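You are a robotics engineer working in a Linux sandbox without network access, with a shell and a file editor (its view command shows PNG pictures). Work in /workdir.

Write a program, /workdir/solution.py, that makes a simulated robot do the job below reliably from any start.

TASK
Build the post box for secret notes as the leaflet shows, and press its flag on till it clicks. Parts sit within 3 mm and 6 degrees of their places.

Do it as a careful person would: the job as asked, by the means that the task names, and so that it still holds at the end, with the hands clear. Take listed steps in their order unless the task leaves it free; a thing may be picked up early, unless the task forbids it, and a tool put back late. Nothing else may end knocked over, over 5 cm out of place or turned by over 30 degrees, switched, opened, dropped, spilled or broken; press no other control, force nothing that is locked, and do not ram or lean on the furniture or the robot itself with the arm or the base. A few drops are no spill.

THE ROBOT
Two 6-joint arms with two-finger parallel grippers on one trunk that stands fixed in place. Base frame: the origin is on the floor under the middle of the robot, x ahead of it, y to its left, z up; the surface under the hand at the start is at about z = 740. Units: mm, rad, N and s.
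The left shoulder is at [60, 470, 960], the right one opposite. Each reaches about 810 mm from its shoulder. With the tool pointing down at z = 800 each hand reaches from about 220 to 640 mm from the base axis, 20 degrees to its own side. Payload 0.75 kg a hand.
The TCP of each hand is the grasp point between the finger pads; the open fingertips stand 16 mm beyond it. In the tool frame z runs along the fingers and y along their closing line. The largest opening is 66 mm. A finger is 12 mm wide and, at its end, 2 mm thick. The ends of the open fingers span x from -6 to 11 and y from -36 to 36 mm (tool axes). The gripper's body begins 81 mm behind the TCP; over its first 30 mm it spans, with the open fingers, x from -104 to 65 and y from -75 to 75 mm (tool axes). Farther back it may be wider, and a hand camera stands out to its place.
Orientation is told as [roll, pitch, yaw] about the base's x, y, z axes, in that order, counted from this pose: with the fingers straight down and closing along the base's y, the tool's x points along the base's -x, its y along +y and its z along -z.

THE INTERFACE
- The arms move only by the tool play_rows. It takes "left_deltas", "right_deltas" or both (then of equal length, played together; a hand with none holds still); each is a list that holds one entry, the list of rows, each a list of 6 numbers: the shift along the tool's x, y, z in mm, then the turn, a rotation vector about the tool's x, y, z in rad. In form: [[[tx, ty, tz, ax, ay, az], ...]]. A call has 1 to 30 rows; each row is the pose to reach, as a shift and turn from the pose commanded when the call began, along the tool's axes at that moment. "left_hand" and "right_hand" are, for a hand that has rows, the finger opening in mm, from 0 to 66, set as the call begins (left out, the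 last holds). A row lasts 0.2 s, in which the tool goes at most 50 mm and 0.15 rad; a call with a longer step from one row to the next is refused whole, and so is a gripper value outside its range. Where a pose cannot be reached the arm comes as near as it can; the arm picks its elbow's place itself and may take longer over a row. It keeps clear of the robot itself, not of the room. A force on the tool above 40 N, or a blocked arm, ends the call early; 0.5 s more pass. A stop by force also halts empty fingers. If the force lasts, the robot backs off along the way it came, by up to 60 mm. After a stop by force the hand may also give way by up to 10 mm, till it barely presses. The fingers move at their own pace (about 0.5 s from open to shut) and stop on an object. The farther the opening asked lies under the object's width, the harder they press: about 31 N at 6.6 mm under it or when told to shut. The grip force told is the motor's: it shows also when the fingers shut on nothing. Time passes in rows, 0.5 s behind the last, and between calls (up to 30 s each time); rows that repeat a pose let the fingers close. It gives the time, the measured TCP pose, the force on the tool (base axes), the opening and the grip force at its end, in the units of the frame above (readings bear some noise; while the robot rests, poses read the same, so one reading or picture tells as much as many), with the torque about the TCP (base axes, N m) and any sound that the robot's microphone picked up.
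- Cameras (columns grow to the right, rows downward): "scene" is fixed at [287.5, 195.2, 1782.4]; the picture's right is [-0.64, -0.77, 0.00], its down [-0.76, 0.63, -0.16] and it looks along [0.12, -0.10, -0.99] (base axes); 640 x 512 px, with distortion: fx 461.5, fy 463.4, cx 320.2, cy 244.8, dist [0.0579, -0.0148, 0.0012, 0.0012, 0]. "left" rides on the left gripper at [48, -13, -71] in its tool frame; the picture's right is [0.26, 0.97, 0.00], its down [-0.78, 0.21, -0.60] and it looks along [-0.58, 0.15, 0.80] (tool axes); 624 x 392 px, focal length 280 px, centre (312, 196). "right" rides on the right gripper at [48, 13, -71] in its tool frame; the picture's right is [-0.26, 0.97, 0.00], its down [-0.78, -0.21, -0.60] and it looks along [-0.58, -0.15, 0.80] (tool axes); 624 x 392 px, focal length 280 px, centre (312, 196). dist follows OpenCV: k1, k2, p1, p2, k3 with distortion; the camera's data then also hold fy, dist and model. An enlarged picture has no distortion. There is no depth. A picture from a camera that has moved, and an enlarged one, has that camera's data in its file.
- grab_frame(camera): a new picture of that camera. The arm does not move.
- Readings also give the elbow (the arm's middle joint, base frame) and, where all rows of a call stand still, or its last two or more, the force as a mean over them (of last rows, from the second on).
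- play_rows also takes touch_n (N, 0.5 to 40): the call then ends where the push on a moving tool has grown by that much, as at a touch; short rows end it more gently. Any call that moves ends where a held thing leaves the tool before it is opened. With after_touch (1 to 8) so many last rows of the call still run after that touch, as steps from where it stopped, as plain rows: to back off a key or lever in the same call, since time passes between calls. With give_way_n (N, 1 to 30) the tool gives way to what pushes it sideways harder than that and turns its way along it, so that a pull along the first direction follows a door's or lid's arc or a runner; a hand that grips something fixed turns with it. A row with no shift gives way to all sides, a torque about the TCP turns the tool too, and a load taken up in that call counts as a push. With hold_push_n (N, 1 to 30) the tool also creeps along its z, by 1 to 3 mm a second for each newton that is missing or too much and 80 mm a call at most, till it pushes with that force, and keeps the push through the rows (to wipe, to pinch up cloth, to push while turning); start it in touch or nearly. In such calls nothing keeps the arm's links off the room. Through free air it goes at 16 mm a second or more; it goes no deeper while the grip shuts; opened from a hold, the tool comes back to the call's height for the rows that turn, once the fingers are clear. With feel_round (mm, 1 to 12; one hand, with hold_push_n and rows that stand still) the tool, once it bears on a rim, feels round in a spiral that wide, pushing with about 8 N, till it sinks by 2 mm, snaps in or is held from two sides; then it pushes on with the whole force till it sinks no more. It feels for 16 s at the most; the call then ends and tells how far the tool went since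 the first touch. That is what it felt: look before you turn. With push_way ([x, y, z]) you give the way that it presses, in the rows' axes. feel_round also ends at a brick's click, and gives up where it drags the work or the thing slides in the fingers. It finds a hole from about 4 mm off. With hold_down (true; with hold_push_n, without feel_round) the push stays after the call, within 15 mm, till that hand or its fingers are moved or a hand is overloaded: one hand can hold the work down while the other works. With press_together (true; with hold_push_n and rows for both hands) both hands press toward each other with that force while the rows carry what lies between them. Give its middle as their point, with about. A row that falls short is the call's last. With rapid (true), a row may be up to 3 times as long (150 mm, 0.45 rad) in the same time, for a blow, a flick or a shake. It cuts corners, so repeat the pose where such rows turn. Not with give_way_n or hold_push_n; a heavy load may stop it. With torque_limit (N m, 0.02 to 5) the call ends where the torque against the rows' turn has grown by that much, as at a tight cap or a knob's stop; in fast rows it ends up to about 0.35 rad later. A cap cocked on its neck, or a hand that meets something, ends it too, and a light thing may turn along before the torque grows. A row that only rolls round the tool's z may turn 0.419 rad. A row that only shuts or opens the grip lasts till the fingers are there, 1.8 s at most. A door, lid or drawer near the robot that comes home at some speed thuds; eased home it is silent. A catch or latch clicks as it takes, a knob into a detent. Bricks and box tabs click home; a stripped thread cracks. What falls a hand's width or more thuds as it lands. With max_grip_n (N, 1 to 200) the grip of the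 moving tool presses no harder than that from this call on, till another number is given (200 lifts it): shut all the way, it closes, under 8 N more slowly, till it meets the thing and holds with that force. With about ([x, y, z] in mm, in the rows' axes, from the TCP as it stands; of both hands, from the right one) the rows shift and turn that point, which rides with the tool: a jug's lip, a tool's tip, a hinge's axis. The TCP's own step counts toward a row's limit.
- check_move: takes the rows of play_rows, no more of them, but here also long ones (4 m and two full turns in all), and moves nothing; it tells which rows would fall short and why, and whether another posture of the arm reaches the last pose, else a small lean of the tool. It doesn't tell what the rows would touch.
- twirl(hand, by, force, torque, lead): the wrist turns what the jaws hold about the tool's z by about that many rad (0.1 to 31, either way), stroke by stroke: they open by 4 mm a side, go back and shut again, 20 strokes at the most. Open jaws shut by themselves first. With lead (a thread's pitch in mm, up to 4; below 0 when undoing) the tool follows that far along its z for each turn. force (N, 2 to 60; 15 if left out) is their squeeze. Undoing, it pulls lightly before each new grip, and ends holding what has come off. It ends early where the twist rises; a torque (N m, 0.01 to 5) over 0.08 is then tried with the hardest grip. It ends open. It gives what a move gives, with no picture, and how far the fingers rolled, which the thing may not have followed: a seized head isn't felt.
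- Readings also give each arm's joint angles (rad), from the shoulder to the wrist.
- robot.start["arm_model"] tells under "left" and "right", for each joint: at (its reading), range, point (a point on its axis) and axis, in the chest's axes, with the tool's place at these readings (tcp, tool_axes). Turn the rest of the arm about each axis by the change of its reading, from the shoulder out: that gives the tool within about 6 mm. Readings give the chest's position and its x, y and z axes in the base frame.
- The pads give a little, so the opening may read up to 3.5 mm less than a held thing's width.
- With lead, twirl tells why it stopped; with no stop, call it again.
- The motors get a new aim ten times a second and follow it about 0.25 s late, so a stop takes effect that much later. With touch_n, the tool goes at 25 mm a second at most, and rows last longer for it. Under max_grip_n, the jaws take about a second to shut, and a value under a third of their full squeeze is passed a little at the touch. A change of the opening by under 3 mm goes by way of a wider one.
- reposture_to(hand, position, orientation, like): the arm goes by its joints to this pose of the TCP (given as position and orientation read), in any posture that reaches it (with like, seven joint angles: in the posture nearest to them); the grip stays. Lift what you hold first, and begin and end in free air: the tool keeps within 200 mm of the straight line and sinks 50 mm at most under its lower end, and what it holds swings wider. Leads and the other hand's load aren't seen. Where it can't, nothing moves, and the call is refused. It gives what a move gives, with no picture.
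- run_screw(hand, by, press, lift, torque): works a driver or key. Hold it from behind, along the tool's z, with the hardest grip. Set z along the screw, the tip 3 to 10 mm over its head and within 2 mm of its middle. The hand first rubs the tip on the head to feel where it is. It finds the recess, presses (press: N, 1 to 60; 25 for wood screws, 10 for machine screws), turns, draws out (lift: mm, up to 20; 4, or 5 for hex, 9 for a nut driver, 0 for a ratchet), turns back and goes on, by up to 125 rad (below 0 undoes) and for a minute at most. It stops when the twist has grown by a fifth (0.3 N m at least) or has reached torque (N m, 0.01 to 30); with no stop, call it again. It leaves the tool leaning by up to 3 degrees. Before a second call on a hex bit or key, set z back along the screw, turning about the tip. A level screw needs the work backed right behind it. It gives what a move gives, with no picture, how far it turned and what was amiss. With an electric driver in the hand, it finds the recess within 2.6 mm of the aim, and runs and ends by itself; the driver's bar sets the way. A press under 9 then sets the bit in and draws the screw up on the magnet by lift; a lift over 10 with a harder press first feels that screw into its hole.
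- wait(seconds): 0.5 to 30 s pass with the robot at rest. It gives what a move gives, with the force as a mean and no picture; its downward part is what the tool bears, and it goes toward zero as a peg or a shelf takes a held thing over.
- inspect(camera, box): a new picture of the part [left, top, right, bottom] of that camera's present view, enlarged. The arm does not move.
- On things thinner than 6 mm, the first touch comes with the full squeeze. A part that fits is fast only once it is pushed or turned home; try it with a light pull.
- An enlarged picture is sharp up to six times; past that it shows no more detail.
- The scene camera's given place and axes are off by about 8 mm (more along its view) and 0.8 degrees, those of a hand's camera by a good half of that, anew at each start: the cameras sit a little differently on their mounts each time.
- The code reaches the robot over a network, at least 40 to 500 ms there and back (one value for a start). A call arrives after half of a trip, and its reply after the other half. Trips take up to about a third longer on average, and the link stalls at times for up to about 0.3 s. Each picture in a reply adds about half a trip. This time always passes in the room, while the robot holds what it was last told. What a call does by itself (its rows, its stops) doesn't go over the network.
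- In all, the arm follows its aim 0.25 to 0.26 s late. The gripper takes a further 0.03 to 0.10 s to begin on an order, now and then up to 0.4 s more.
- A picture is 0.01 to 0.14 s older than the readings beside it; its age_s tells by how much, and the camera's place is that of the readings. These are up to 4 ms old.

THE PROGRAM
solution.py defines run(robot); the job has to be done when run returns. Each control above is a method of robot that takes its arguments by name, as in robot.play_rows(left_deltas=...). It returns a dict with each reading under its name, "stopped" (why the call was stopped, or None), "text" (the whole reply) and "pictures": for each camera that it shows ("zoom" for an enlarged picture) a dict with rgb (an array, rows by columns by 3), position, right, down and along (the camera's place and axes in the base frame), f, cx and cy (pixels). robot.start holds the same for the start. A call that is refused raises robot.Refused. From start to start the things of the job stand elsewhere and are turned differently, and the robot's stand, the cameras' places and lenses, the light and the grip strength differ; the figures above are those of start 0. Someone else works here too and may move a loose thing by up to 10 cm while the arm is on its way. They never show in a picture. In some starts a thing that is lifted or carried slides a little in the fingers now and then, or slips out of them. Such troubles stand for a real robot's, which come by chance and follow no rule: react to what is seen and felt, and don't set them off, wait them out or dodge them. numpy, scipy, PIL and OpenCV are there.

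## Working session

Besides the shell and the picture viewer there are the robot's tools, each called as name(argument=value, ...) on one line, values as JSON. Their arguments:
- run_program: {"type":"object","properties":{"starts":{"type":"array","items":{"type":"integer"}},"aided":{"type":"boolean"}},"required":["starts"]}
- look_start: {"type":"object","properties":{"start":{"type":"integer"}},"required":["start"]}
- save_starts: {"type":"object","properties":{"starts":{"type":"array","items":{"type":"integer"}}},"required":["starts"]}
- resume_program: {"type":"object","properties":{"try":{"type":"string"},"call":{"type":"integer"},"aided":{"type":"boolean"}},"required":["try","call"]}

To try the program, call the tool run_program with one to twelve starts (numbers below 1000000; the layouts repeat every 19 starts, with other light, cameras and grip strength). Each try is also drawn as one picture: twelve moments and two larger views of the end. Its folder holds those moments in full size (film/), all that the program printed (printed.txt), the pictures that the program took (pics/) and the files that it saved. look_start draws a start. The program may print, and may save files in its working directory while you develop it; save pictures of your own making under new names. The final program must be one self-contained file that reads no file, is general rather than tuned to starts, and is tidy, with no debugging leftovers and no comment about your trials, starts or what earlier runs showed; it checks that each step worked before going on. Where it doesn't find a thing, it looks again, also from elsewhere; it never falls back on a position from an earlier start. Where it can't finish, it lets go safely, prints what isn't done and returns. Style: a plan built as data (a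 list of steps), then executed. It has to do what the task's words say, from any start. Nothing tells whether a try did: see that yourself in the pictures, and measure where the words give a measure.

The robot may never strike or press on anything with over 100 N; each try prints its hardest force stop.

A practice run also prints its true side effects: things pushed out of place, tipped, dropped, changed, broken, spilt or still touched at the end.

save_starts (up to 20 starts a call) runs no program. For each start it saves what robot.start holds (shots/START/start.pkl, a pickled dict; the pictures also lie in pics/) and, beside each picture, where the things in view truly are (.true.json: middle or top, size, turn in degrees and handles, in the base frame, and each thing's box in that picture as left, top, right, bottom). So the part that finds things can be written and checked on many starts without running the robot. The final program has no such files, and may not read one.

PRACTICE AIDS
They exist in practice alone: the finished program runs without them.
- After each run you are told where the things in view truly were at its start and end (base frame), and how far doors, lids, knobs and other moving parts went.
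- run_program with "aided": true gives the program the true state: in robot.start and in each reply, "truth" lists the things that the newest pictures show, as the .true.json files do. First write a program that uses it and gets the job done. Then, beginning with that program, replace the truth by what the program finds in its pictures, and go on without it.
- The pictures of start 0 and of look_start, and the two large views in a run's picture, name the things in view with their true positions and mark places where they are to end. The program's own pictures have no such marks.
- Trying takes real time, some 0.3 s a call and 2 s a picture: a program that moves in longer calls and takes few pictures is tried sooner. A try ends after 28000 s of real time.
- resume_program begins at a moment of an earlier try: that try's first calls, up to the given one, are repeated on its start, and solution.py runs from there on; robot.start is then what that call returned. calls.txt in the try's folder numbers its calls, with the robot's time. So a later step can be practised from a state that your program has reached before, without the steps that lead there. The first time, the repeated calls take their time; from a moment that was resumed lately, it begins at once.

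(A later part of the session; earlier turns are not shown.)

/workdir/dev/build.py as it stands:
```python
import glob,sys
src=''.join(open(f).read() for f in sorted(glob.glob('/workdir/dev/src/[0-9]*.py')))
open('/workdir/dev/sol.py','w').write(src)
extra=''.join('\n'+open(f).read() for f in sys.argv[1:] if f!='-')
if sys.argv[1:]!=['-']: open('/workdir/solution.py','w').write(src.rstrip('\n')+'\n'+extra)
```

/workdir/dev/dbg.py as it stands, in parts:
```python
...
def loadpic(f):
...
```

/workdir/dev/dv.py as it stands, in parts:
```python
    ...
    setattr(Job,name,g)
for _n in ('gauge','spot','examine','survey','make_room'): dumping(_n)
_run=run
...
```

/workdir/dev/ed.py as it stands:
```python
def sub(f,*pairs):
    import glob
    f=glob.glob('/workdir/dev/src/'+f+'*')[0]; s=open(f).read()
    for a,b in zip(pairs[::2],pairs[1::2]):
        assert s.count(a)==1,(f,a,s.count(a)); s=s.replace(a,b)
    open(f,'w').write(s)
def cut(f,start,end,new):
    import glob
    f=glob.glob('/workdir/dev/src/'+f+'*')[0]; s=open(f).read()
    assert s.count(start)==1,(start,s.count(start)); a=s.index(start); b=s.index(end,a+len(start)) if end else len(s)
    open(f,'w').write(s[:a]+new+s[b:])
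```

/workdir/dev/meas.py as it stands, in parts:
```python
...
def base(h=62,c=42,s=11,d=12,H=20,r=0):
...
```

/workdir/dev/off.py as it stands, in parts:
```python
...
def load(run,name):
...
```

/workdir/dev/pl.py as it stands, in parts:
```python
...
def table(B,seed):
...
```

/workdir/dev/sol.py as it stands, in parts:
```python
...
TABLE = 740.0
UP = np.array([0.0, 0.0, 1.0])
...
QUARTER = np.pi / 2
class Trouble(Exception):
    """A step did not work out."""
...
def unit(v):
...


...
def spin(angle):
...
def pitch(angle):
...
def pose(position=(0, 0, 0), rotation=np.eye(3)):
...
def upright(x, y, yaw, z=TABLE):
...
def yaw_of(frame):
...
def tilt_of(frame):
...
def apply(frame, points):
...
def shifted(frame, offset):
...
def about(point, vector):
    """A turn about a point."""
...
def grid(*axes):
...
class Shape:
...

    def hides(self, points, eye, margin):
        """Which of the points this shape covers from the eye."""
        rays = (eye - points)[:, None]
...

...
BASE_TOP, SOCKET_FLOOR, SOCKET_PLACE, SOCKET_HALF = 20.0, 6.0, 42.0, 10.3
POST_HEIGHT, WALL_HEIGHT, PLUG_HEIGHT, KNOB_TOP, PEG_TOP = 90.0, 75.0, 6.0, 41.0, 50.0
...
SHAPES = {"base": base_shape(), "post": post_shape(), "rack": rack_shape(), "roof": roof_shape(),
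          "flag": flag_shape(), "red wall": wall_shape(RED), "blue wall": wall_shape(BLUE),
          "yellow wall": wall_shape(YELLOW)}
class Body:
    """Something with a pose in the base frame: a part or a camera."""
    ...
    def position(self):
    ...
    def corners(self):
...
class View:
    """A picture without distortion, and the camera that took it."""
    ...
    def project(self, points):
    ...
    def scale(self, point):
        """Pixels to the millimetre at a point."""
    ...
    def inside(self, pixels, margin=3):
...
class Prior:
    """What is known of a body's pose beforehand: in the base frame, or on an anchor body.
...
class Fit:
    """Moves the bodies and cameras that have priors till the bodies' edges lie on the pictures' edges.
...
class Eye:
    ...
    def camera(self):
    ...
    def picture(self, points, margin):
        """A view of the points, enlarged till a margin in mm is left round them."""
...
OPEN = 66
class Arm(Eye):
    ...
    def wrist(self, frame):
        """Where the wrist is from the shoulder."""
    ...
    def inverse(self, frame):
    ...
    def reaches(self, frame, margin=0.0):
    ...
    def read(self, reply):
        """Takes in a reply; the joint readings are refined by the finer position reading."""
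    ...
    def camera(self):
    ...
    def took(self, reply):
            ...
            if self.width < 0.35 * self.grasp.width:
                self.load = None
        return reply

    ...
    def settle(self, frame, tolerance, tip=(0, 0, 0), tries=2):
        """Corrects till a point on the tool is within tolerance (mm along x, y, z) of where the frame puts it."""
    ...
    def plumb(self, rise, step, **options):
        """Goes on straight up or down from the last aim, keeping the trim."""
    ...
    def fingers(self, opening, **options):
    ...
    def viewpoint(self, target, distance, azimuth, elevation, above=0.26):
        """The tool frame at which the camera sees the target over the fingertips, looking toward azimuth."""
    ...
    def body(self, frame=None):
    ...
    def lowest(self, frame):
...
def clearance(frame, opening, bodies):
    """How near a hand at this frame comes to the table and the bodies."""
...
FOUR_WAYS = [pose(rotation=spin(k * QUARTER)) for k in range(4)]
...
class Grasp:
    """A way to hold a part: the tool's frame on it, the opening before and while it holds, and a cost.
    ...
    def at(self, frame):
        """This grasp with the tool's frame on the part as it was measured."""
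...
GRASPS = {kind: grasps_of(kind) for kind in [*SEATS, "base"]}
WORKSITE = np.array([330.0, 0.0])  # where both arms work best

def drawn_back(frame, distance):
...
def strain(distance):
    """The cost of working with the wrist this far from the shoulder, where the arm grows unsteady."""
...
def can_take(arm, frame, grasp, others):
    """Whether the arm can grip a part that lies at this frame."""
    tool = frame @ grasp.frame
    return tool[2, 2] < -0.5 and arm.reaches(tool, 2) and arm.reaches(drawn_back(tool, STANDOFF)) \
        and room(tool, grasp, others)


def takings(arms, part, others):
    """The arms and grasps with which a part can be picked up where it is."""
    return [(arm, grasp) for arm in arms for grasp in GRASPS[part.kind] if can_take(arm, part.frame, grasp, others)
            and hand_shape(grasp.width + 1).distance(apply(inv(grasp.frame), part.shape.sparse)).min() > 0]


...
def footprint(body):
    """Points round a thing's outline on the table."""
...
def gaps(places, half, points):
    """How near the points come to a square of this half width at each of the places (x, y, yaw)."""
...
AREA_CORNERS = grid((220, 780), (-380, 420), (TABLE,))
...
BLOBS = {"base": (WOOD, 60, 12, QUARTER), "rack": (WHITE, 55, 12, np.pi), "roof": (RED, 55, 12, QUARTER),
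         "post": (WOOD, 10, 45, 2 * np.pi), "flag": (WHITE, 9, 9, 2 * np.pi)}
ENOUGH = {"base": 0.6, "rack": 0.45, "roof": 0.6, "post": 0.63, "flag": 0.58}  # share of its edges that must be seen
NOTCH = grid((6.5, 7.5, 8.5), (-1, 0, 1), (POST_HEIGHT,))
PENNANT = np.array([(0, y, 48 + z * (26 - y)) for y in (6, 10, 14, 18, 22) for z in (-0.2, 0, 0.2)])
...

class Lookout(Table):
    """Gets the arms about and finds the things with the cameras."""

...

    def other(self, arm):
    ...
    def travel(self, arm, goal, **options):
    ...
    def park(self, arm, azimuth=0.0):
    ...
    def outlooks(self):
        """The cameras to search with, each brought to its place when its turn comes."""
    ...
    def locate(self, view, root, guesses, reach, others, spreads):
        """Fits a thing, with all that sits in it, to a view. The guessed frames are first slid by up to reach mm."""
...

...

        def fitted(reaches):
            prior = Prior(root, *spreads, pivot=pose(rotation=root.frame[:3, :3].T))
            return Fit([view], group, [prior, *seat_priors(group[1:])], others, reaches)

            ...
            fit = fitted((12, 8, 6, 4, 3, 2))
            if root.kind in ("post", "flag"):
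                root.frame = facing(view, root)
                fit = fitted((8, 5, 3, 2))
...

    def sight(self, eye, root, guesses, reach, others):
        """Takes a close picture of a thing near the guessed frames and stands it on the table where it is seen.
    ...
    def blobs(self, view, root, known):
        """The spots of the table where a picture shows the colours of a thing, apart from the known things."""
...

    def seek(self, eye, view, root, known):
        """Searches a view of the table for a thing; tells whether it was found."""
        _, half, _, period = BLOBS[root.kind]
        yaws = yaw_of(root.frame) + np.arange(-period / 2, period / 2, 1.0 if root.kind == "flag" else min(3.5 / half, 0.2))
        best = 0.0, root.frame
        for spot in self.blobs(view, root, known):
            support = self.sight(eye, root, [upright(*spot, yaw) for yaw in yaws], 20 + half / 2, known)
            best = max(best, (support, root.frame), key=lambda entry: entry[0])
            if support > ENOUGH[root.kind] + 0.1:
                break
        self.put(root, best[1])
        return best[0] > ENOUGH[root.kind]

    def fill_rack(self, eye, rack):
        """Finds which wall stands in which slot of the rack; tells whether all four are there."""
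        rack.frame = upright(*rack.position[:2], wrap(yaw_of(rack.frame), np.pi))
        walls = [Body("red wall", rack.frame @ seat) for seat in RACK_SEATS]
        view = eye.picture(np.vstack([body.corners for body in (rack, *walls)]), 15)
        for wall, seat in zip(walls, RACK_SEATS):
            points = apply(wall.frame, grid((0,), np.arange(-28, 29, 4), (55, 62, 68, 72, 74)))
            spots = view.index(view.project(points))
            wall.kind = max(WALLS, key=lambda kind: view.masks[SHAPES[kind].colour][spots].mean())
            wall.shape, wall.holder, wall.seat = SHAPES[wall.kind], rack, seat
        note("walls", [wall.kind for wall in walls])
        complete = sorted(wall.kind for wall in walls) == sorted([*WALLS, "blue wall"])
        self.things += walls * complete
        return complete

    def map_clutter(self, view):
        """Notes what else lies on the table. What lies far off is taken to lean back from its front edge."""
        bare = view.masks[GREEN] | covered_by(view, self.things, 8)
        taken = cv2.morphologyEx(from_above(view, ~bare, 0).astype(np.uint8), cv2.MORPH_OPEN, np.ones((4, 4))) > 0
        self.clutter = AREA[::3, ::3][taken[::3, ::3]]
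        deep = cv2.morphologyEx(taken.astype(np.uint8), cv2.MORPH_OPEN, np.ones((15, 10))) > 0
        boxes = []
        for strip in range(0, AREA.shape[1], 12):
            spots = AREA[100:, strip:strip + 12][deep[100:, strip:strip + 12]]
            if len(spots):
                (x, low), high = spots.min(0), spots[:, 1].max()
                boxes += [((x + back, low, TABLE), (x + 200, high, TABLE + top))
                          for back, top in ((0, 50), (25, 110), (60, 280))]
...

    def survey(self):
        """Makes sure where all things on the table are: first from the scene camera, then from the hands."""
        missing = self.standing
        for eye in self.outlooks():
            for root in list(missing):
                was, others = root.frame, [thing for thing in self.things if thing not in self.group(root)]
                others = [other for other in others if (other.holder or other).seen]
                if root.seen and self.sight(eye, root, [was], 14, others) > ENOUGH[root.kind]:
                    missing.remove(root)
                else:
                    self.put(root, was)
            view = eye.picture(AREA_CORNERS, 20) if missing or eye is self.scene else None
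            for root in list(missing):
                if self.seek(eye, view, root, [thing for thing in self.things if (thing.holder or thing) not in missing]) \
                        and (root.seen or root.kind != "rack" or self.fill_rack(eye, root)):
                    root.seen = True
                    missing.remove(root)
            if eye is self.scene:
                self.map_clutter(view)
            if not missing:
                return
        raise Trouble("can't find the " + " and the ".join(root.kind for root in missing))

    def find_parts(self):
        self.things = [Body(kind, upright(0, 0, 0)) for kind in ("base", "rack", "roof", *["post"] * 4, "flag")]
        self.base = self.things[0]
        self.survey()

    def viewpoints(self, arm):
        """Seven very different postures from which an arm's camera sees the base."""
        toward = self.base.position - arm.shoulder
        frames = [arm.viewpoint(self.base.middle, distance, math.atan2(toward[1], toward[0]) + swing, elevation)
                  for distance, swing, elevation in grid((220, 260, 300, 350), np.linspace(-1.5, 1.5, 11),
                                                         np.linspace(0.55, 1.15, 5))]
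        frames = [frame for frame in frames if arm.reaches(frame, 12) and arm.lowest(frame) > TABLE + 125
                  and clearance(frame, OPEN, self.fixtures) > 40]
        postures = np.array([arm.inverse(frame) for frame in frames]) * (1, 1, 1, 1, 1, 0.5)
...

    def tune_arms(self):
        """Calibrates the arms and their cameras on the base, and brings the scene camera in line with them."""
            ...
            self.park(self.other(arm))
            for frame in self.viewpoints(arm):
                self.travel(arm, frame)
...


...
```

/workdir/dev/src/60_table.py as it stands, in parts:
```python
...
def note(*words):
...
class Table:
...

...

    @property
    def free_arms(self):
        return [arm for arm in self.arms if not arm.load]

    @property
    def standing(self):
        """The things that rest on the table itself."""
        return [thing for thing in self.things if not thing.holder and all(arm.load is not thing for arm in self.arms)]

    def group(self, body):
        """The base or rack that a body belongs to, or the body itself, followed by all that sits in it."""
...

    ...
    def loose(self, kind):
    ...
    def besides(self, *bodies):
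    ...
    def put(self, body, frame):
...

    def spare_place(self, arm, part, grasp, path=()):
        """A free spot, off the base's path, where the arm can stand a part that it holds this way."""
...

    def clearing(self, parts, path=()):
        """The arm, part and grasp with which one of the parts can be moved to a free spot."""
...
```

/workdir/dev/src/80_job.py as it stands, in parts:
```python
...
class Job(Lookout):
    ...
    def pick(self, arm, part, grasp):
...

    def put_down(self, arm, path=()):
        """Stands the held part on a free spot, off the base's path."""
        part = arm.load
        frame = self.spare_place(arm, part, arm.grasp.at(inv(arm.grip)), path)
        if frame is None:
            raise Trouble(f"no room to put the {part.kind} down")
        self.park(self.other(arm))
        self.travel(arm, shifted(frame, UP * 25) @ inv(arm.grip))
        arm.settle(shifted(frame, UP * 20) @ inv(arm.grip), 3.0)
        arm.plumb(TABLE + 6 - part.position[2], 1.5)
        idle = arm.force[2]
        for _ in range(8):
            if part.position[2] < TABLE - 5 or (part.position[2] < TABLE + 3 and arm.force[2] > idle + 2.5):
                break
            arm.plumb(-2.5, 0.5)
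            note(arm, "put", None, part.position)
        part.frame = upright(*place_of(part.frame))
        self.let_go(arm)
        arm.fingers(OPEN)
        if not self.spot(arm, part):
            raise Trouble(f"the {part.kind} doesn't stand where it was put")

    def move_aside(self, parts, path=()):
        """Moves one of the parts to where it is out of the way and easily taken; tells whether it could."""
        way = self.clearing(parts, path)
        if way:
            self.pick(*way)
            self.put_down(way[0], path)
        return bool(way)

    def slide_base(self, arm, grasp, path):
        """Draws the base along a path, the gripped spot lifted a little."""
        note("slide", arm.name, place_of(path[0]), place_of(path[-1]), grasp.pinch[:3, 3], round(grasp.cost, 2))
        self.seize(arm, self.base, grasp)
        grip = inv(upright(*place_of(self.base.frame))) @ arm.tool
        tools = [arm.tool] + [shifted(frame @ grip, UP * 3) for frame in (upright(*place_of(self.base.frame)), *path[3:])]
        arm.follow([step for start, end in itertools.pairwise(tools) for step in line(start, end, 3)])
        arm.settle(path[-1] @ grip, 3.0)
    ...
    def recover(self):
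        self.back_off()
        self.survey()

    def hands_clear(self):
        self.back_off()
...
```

View /workdir/dev/a.png

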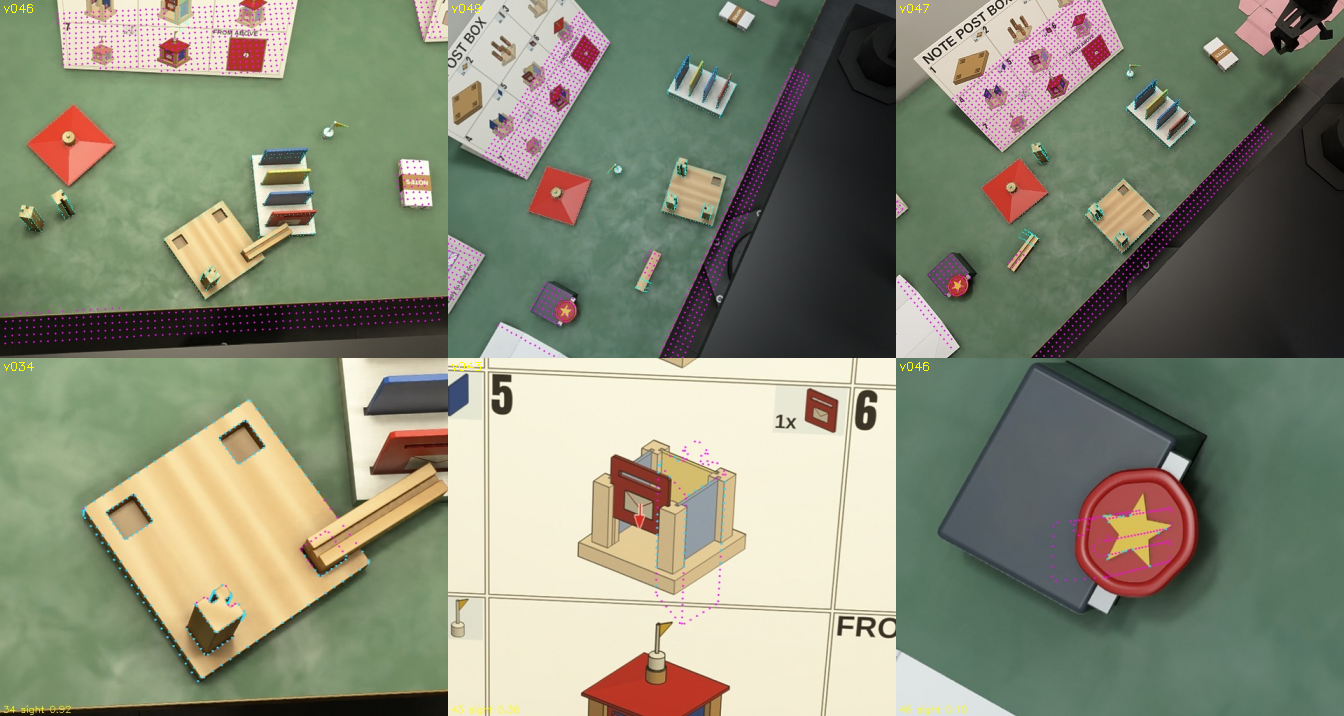

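```bash
cd /workdir/dev; python - <<'E'
from ed import *
sub('20','''    def hides(self, points, eye, margin):
        back = inv(self.frame)''','''    @property
    def fallen(self):
        """Whether a part that nothing holds doesn't stand upright on the table."""
        return tilt_of(self.frame) > 0.1 or self.position[2] > TABLE + 4.5

    def hides(self, points, eye, margin):
        back = inv(self.frame)''')
sub('40','''                self.load = None
''','''                self.load.seen, self.load = False, None
''')
sub('50','''WORKSITE = ''','''# How a part may lie on the table, and the grasps with which it is stood up again.
LYING = {"post": [pose((-45, 0, 10), pitch(QUARTER)) @ way for way in FOUR_WAYS],
         "flag": [pose((-25, 0, 9), pitch(QUARTER) @ spin(roll)) for roll in (-0.35, np.pi + 0.35)], "roof": []}
RIGHTING = {"post": [Grasp((0, 0, height), 14, k * QUARTER, side * tilt, 36, 20, abs(height - 62) / 40)
                     for height in (45, 62, 76) for k in range(4) for side in (-1, 1)
                     for tilt in (0.9, 1.05, 1.2, 1.35, QUARTER)],
            "flag": [Grasp((0, 0, 11), 14, k * np.pi / 8, tilt, 34, 18) for k in range(16) for tilt in (0.8, 0.87)]}
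END_FOR_END = pose((0, 0, POST_HEIGHT), np.array([[0, 1, 0], [1, 0, 0], [0, 0, -1.0]]))  # leaves a post as it is
WORKSITE = ''','''    return [(arm, grasp) for arm in arms for grasp in GRASPS[part.kind] if can_take(arm, part.frame, grasp, others)
''','''    grasps = RIGHTING.get(part.kind, []) if tilt_of(part.frame) > 0.6 else GRASPS[part.kind]
    return [(arm, grasp) for arm in arms for grasp in grasps if can_take(arm, part.frame, grasp, others)
''','''    return tool[2, 2] < -0.5 and arm.reaches''','''    return tool[2, 2] < -0.5 and abs(tool[2, 1]) < 0.6 and arm.reaches''')
cut('60','    def spare_place(','    def clearing','''    def spare_place(self, arm, part, grasp, path=(), rest=np.eye(4)):
        """A free spot, off the base's path, where the arm can stand, or else rest, a part that it holds this way."""
        places = grid(np.arange(270, 600, 20), np.arange(-340, 350, 20), (0,))
        outlines = [footprint(thing) for thing in self.standing if thing is not part] + [self.clutter]
        outlines += [footprint(Body("base", frame))[::3] for frame in path[::2]]
        free = gaps(places, 0, np.vstack(outlines)) - norm(apply(rest, part.shape.corners[0])[:2])
        far = np.array([norm(places[:, :2] - each.shoulder[:2], axis=1) for each in self.arms])
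        crowding = sum(np.maximum(200 - norm(places[:, :2] - site, axis=1), 0)
                       for site in (WORKSITE, self.base.position[:2], *(frame[:2, 3] for frame in path[-1:])))
        costs = np.abs(far.min(0) - 440) / 100 - np.minimum(free, 70) / 25 + crowding / 20 \\
            + norm(places[:, :2] - part.position[:2], axis=1) / 400
        for frame in path:
            free = np.minimum(free, norm(places[:, :2] - frame[:2, 3], axis=1) - 62)
        if clearance(upright(0, 0, 0) @ rest @ grasp.frame, grasp.opening, []) < 2.5:
            return None
        for i in sorted(np.flatnonzero(free > 22), key=lambda i: costs[i])[:200]:
            frames = [upright(*places[i, :2], yaw) @ rest for yaw in np.arange(12) * np.pi / 6]
            for frame in sorted(frames, key=lambda frame: abs(norm(arm.wrist(frame @ grasp.frame)) - 400)):
                tool = frame @ grasp.frame
                if all(arm.reaches(back, 8) and clearance(back, grasp.opening, self.besides(part)) > 2.5
                       for back in (tool, drawn_back(tool, 55), shifted(tool, UP * 60))):
                    return frame
        return None

    def resting_place(self, arm, part, grasp, path=()):
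        """Where a part that is held this way can be put down: upright if that can be done, else on its side."""
        rests = [np.eye(4)] + [rest for rest in LYING.get(part.kind, []) if (rest @ grasp.frame)[2, 2] < -0.6]
        frames = (self.spare_place(arm, part, grasp, path, rest) for rest in rests)
        return next((frame for frame in frames if frame is not None), None)

''')
open('src/60_table.py','a').write('''
    def righting(self, part):
        """The arm, part and grasp with which a fallen part can be stood up, or at least laid on a free spot."""
        frames = [part.frame, part.frame @ END_FOR_END] if part.kind == "post" else [part.frame]
        ways = []
        for frame in frames:
            part.frame = frame
            ways += [(grasp.cost + strain(norm(arm.wrist(frame @ grasp.frame))), frame, arm, grasp)
                     for arm, grasp in takings(self.free_arms, part, self.besides(part))]
        for place in (self.spare_place, self.resting_place):
            for _, frame, arm, grasp in sorted(ways, key=lambda way: way[0])[:20]:
                part.frame = frame
                if place(arm, part, grasp) is not None:
                    return arm, part, grasp
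        return None
''')
sub('70','''            if root.kind in ("post", "flag"):
''','''            if root.kind in ("post", "flag") and tilt_of(root.frame) < 0.3:
''','''            prior = Prior(root, *spreads, pivot=pose(rotation=root.frame[:3, :3].T))
''','''            prior = Prior(root, *spreads, pivot=pose(root.shape.middle, root.frame[:3, :3].T))
''')
cut('70','    def seek(','    def fill_rack','''    def seek(self, eye, view, root, known):
        """Searches a view of the table for a thing; tells whether it was found. A part that isn't plainly seen
        to stand is also sought as fallen, first round its last known place."""
        (_, half, _, period), was = BLOBS[root.kind], root.frame
        yaws = np.arange(-period / 2, period / 2, 1.0 if root.kind == "flag" else min(3.5 / half, 0.2)) + yaw_of(was)
        spots, best = list(self.blobs(view, root, known)), (ENOUGH[root.kind], was)
        for spot in spots:
            support = self.sight(eye, root, [upright(*spot, yaw) for yaw in yaws], 20 + half / 2, known)
            best = max(best, (support, root.frame), key=lambda entry: entry[0])
            if support > ENOUGH[root.kind] + 0.1:
                break
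        if root.kind in LYING and was[0, 3] > 0:
            for spot, reach in [(was[:2, 3], 130)] + [(spot, 50) for spot in spots]:
                if best[0] < ENOUGH[root.kind] + 0.1:
                    support = self.sight_fallen(eye, root, spot, reach, known)
                    best = max(best, (support, root.frame), key=lambda entry: entry[0])
        self.put(root, best[1])
        return best[1] is not was

    def sight_fallen(self, eye, part, spot, reach, others):
        """Looks round a spot for a part that lies, or stands on something; tells how well it is seen."""
        for rests, yaws in (([np.eye(4), *LYING[part.kind]], np.arange(32) * np.pi / 16),):
            guesses = [upright(*spot, yaw, TABLE + BASE_TOP) @ rest for yaw in yaws for rest in rests]
        view = eye.picture(grid(spot[:1], spot[1:], (TABLE, TABLE + 60)), reach + 40)
        self.locate(view, part, guesses, reach, others, LOOSE)
        fit = self.locate(eye.picture(part.corners, 25), part, variants(part), 12, others, LOOSE)
        note(fit, "fallen", eye.name, part.kind, part.middle, part.frame[:3, 2])
        return fit.support()

    def study(self, part, others):
        """Measures a fallen part from two sides; tells whether it is there."""
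        arm = min(self.free_arms, key=lambda arm: norm(part.middle - arm.shoulder))
        points, views, best = apply(part.frame, part.shape.sparse), [], (0.0, part.frame)

        def drawbacks(frame):
            eye = (frame @ arm.mount)[:3, 3]
            alike = sum(unit(eye - part.middle) @ unit(view.camera.position - part.middle) for view in views)
            hidden = np.any([other.hides(points, eye, 0) for other in others], 0).mean()
            return 3 * hidden + 2 * alike + norm(eye - part.middle) / 400 - unit(eye - part.middle)[2]

        self.park(self.other(arm))
        for _ in range(2):
            self.travel(arm, min(self.viewpoints(arm, part.middle), key=drawbacks), opening=OPEN)
            views.append(arm.picture(part.corners, 35))
        others, second = [*others, arm.body()], views[1].camera.frame
        for first in views:
            views[1].camera.frame, part.frame = second, best[1]
            self.locate(first, part, variants(part), 25, others, LOOSE)
            priors = [Prior(part, 15, 0.3, pivot=pose(part.shape.middle)), Prior(views[1].camera, 1.5, 0.004)]
            fit = Fit(views, [part], priors, others, (12, 8, 6, 4, 3, 2), [[part]], 15)
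            note(fit, "study", part.kind, part.middle, part.frame[:3, 2])
            best = max(best, (min(fit.support(view=view) for view in views), part.frame), key=lambda entry: entry[0])
        part.frame = best[1]
        return best[0] > 0.5

''')
sub('70','''        for rests, yaws in (([np.eye(4), *LYING[part.kind]], np.arange(32) * np.pi / 16),):
            guesses = [upright(*spot, yaw, TABLE + BASE_TOP) @ rest for yaw in yaws for rest in rests]
''','''        guesses = [upright(*spot, yaw, TABLE + BASE_TOP) @ rest
                   for yaw in np.arange(32) * np.pi / 16 for rest in [np.eye(4), *LYING[part.kind]]]
''','''class Lookout(Table):''','''def variants(part):
    """Poses that a fallen part might have instead: tipped up or down, and rolled about its axis."""
    across = unit(np.cross(part.frame[:3, 2] + (1e-6, 0, 0), UP))
    return [about(part.middle, across * tip) @ part.frame @ way for tip in (0, -0.2, 0.2, -0.45, 0.45)
            for way in FOUR_WAYS[:4 if part.kind == "post" else 1]]


class Lookout(Table):''','NOTCH = grid','LOOSE = (20, 20, 15), (0.2, 0.2, 0.3)  # the spreads of a fallen part\'s pose\nNOTCH = grid')
cut('70','    def survey(self):','    def find_parts','''    def survey(self):
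        """Makes sure where all things on the table are: first from the scene camera, then from the hands."""
        missing = self.standing

        def known():
            return [thing for thing in self.things if (thing.holder or thing) not in missing]

        for eye in self.outlooks():
            for root in [root for root in missing if root.seen and not root.fallen]:
                was = root.frame
                others = [thing for thing in self.besides(*self.group(root), *self.fixtures) if (thing.holder or thing).seen]
                if self.sight(eye, root, [was], 14, others) > ENOUGH[root.kind]:
                    missing.remove(root)
                else:
                    self.put(root, was)
            view, fallen = eye.picture(AREA_CORNERS, 20) if missing or eye is self.scene else None, {}
            for root in list(missing):
                was = root.frame
                if self.seek(eye, view, root, known()) and (root.seen or root.kind != "rack" or self.fill_rack(eye, root)):
                    root.seen = True
                    missing.remove(root)
                    fallen.update({root: was} if root.fallen else {})
            if eye is self.scene:
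                self.map_clutter(view)
            for part, was in fallen.items():
                if not self.study(part, [thing for thing in known() if thing is not part]):
                    part.frame = was
                    missing.append(part)
            if not missing:
                return
        raise Trouble("can't find the " + " and the ".join(root.kind for root in missing))

''')
cut('70','    def viewpoints(','    def tune_arms','''    def viewpoints(self, arm, target):
        """The frames from which an arm's camera can look at a point."""
        toward = target - arm.shoulder
        frames = [arm.viewpoint(target, distance, math.atan2(toward[1], toward[0]) + swing, elevation)
                  for distance, swing, elevation in grid((220, 260, 300, 350), np.linspace(-1.5, 1.5, 11),
                                                         np.linspace(0.55, 1.15, 5))]
        frames = [frame for frame in frames if arm.reaches(frame, 12) and arm.lowest(frame) > TABLE + 125
                  and clearance(frame, OPEN, self.fixtures + self.things) > 25]
        if not frames:
            raise Trouble("no place to look from")
        return frames

    def postures(self, arm):
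        """Seven very different postures from which an arm's camera sees the base."""
        frames = self.viewpoints(arm, self.base.middle)
        joints = np.array([arm.inverse(frame) for frame in frames]) * (1, 1, 1, 1, 1, 0.5)
        chosen = [norm(joints - joints.mean(0), axis=1).argmin()]
        while len(chosen) < 7:
            chosen.append(norm(joints[:, None] - joints[chosen], axis=2).min(1).argmax())
        return [frames[i] for i in chosen[:1] + sorted(chosen[1:], key=lambda i: joints[i, 5])]

''')
sub('70','for frame in self.viewpoints(arm):','for frame in self.postures(arm):','clearance(frame, OPEN, self.fixtures + self.things) > 25]','clearance(frame, OPEN, self.fixtures) > 40]',
'''        (_, half, _, period), was = BLOBS[root.kind], root.frame
''','''        if root.kind not in BLOBS:
            return False
        (_, half, _, period), was = BLOBS[root.kind], root.frame
''')
cut('80','    def put_down(','    def move_aside','''    def put_down(self, arm, path=()):
        """Puts the held part on a free spot, off the base's path."""
        part = arm.load
        frame = self.resting_place(arm, part, arm.grasp.at(inv(arm.grip)), path)
        if frame is None:
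            raise Trouble(f"no room to put the {part.kind} down")

        def offset():
            return part.middle - apply(frame, part.shape.middle)

        self.park(self.other(arm))
        self.travel(arm, shifted(frame, UP * 25) @ inv(arm.grip))
        arm.settle(shifted(frame, UP * 20) @ inv(arm.grip), 3.0)
        arm.plumb(6 - offset()[2], 1.5)
        idle = arm.force[2]
        for _ in range(8):
            if offset()[2] < -5 or (offset()[2] < 3 and arm.force[2] > idle + 2.5):
                break
            arm.plumb(-2.5, 0.5)
            note(arm, "put", None, offset())
        part.frame = shifted(frame, offset() * (1, 1, 0))
        self.let_go(arm)
        arm.fingers(OPEN)
        if not self.spot(arm, part):
            raise Trouble(f"the {part.kind} doesn't stand where it was put")
        part.frame = shifted(part.frame, UP * (frame[2, 3] - part.position[2]))

    def stand_up(self):
        """Stands fallen parts up again, as far as they can be reached."""
        for part in self.standing * 2:
            way = self.righting(part) if part.kind in LYING and part.fallen else None
            if way:
                note("righting", way[0].name, part.kind, way[2].pinch[:3, 3], np.degrees(np.arccos(-way[2].frame[2, 2])).round())
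                self.pick(*way)
                self.put_down(way[0])

''')
sub('80','''        self.back_off()
        self.survey()
''','''        self.back_off()
        self.survey()
        self.stand_up()
''')
E
sed -i "s/for _n in ('gauge','spot','examine','survey','make_room')/for _n in ('gauge','spot','examine','survey','make_room','study','stand_up')/" dv.py
cd ..; python dev/build.py dev/dbg.py dev/dv.py
cat > /tmp/t5.py <<'E'
exec(open('/workdir/dev/off.py').read())
import multiprocessing as mp,time
J,a,k=load('036_start127','0177_make_room')
def one(i):
    rg=np.random.default_rng(i); p=J.loose('post')[0]; p.seen=True
    while True:
        x,y,yaw=rg.uniform(270,600),rg.uniform(-150,330),rg.uniform(0,6.3)
        p.kind,p.shape=kind,SHAPES[kind]
        p.frame=upright(x,y,yaw)@LYING[kind][0]
        if all(b.shape.distance(apply(inv(b.frame),apply(p.frame,p.shape.sparse))).min()>1 for b in J.besides(p)): break
    t=time.time(); w=J.righting(p)
    if not w: return 'NONE %d %d %.1f'%(x,y,yaw)
    f=J.resting_place(*w); return '%s%s%.0f'%(w[0].name[0],'UP' if tilt_of(f)<.1 else 'LIE',np.degrees(np.arccos(-w[2].frame[2,2]))*np.sign(-w[2].frame[2,0]))+('(%.0fs)'%(time.time()-t) if time.time()-t>3 else '')
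for kind in ('post','flag'):
    with mp.Pool(2) as P: print(kind,' | '.join(P.map(one,range(50))))
E
ls runs/036_start127/st | tr '\n' ' '; python /tmp/t5.py
```

```text
0000_survey.pkl 0047_survey.pkl 0057_make_room.pkl 0058_spot.pkl 0074_spot.pkl 0076_spot.pkl 0085_gauge.pkl 0093_gauge.pkl 0099_gauge.pkl 0105_gauge.pkl 0112_gauge.pkl 0119_examine.pkl 0121_make_room.pkl 0123_spot.pkl 0136_gauge.pkl 0142_gauge.pkl 0149_gauge.pkl 0156_examine.pkl 0158_make_room.pkl 0161_spot.pkl 0176_spot.pkl 0180_spot.pkl 0191_survey.pkl 0256_survey.pkl 0320_survey.pkl 0384_survey.pkl 0447_survey.pkl Traceback (most recent call last):
  File "/tmp/t5.py", line 3, in <module>
    J,a,k=load('036_start127','0177_make_room')
          ~~~~^^^^^^^^^^^^^^^^^^^^^^^^^^^^^^^^^
  File "<string>", line 17, in load
IndexError: list index out of range
```

```bash
cd /workdir; sed -i 's/0177_make_room/0180_spot/' /tmp/t5.py; python /tmp/t5.py
cat > /tmp/t6.py <<'E'
exec(open('/workdir/dev/off.py').read())
import time
for run,n,pic in (('036_start121','0139',141),('036_start126','0208',None),('036_start127','0191',None)):
    J,a,k=load(run,n+'_survey'); rb=RB[0]
    p=[t for t in J.standing if t.position[2]>760][0]; others=[t for t in J.things if t is not p]
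    print(run,'last',p.position)
    for c,f in rb.todo[:14]:
        pic=loadpic(f); v=View(pic,Body('camera',J.scene.camera),J.scene.cast)
        truth={'036_start121':(346,-15,769),'036_start126':(347,206,750),'036_start127':(423,213,750)}[run]
        if not v.inside(v.project(np.array(truth,float)),20): continue
        was=p.frame; t=time.time()
        guesses=[upright(*was[:2,3],yaw,TABLE+20)@rest for yaw in np.arange(32)*np.pi/16 for rest in [np.eye(4),*LYING['post']]]
        fit=J.locate(v,p,guesses,130,others,LOOSE); s1=fit.support(),p.middle
        fit=J.locate(v,p,variants(p),12,others,LOOSE)
        note(fit,'fallen',c,'scale %.1f'%v.scale(p.middle),round(s1[0],2),s1[1],p.middle,p.frame[:3,2],round(time.time()-t,1)); p.frame=was
E
python /tmp/t6.py
```

```text
post rUP60 | lUP52 | lUP52 | rUP60 | lUP90 | lUP52 | lLIE-77 | lUP52 | lUP52 | rUP60 | NONE 585 -50 5.2 | lUP52 | lUP52 | lUP52 | lUP52 | lUP52 | lUP60 | rUP52 | lUP52 | lUP52 | lUP90 | lUP52 | lUP52 | lUP90 | lUP60 | rUP60 | rUP60 | rUP-60 | lUP52 | NONE 286 93 3.3 | lUP69 | rLIE77 | lUP77 | lUP69 | lUP69 | NONE 381 70 5.9 | lUP52 | lLIE-60 | lUP52 | lUP52 | lUP52 | lUP52 | rUP60 | rUP52 | NONE 589 -72 5.4 | lUP52 | rUP60 | lUP69 | lUP60 | lUP69
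036_start121 last [324.55  21.69 785.67]
 139     0 v034 fallen 0.82 141 scale 2.4 0.64 [336.44 -10.54 797.05] [342.73 -15.99 775.35] [-0.48  0.88  0.01] 1.7
 139     0 v035 fallen 0.55 142 scale 2.5 0.52 [379.89  15.12 770.26] [387.51  19.4  770.4 ] [0.83 0.54 0.15] 1.6
 139     0 v036 fallen 0.77 144 scale 4.0 0.36 [338.05 -12.6  787.24] [338.63 -12.58 782.88] [-0.49  0.85  0.18] 1.9
 139     0 v037 fallen 0.80 148 scale 0.9 0.65 [336.59 -11.85 795.61] [336.8  -11.15 797.83] [ 0.49 -0.87 -0.07] 1.3
 139     0 v038 fallen 0.72 149 scale 3.9 0.34 [337.43 -10.92 783.31] [338.31 -11.49 779.68] [ 0.47 -0.77 -0.42] 1.8
036_start126 last [318.44  27.11 853.22]
 208     0 v039 fallen 0.78 215 scale 0.6 0.81 [308.64  55.95 791.94] [309.38  57.54 801.25] [0.97 0.19 0.14] 1.2
 208     0 v040 fallen 0.89 216 scale 3.5 0.6 [351.82 189.29 742.77] [352.12 206.93 739.33] [ 0.01 -1.    0.04] 1.4
 208     0 v041 fallen 0.81 217 scale 3.5 0.73 [351.77 183.   743.76] [351.97 206.02 740.42] [-0.   1.  -0.1] 1.2
 208     0 v042 fallen 0.90 219 scale 3.6 0.6 [351.68 189.54 743.35] [350.53 207.57 754.  ] [ 0.01 -1.    0.04] 1.4
 208     0 v043 fallen 0.54 223 scale 0.3 0.66 [248.16 -90.19 763.85] [236.61 -85.92 775.95] [-0.91  0.18  0.37] 1.4
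 208     0 v044 fallen 0.72 224 scale 1.0 0.71 [224.   -86.7  769.56] [218.35 -86.6  768.86] [ 0.89 -0.18 -0.42] 1.1
036_start127 last [415.67 110.27 854.78]
 191     0 v036 fallen 0.90 199 scale 0.6 0.88 [419.91 210.96 745.37] [419.67 210.62 746.71] [-0.18  0.98  0.03] 1.3
 191     0 v037 fallen 0.90 200 scale 3.5 0.92 [419.65 210.33 747.83] [419.45 210.23 748.48] [-0.18  0.98 -0.  ] 1.5
 191     0 v038 fallen 0.88 201 scale 3.5 0.93 [419.65 210.34 747.81] [419.89 210.5  746.6 ] [-0.18  0.98  0.01] 1.3
 191     0 v039 fallen 0.92 204 scale 3.5 0.93 [419.57 210.31 748.02] [419.53 210.29 747.99] [-0.18  0.98 -0.  ] 1.4
 191     0 v040 fallen 0.62 207 scale 0.3 0.43 [480.17 197.19 790.81] [491.19 193.56 752.31] [ 0.16 -0.94  0.3 ] 1.3multiprocessing.pool.RemoteTraceback: 
"""
Traceback (most recent call last):
  File "/tmp/t5.py", line 5, in one
    rg=np.random.default_rng(i); p=J.loose('post')[0]; p.seen=True
                                   ~~~~~~~~~~~~~~~^^^
IndexError: list index out of range
"""

The above exception was the direct cause of the following exception:

Traceback (most recent call last):
  File "/tmp/t5.py", line 15, in <module>
    with mp.Pool(2) as P: print(kind,' | '.join(P.map(one,range(50))))
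                                                ~~~~~^^^^^^^^^^^^^^^
IndexError: list index out of range
```

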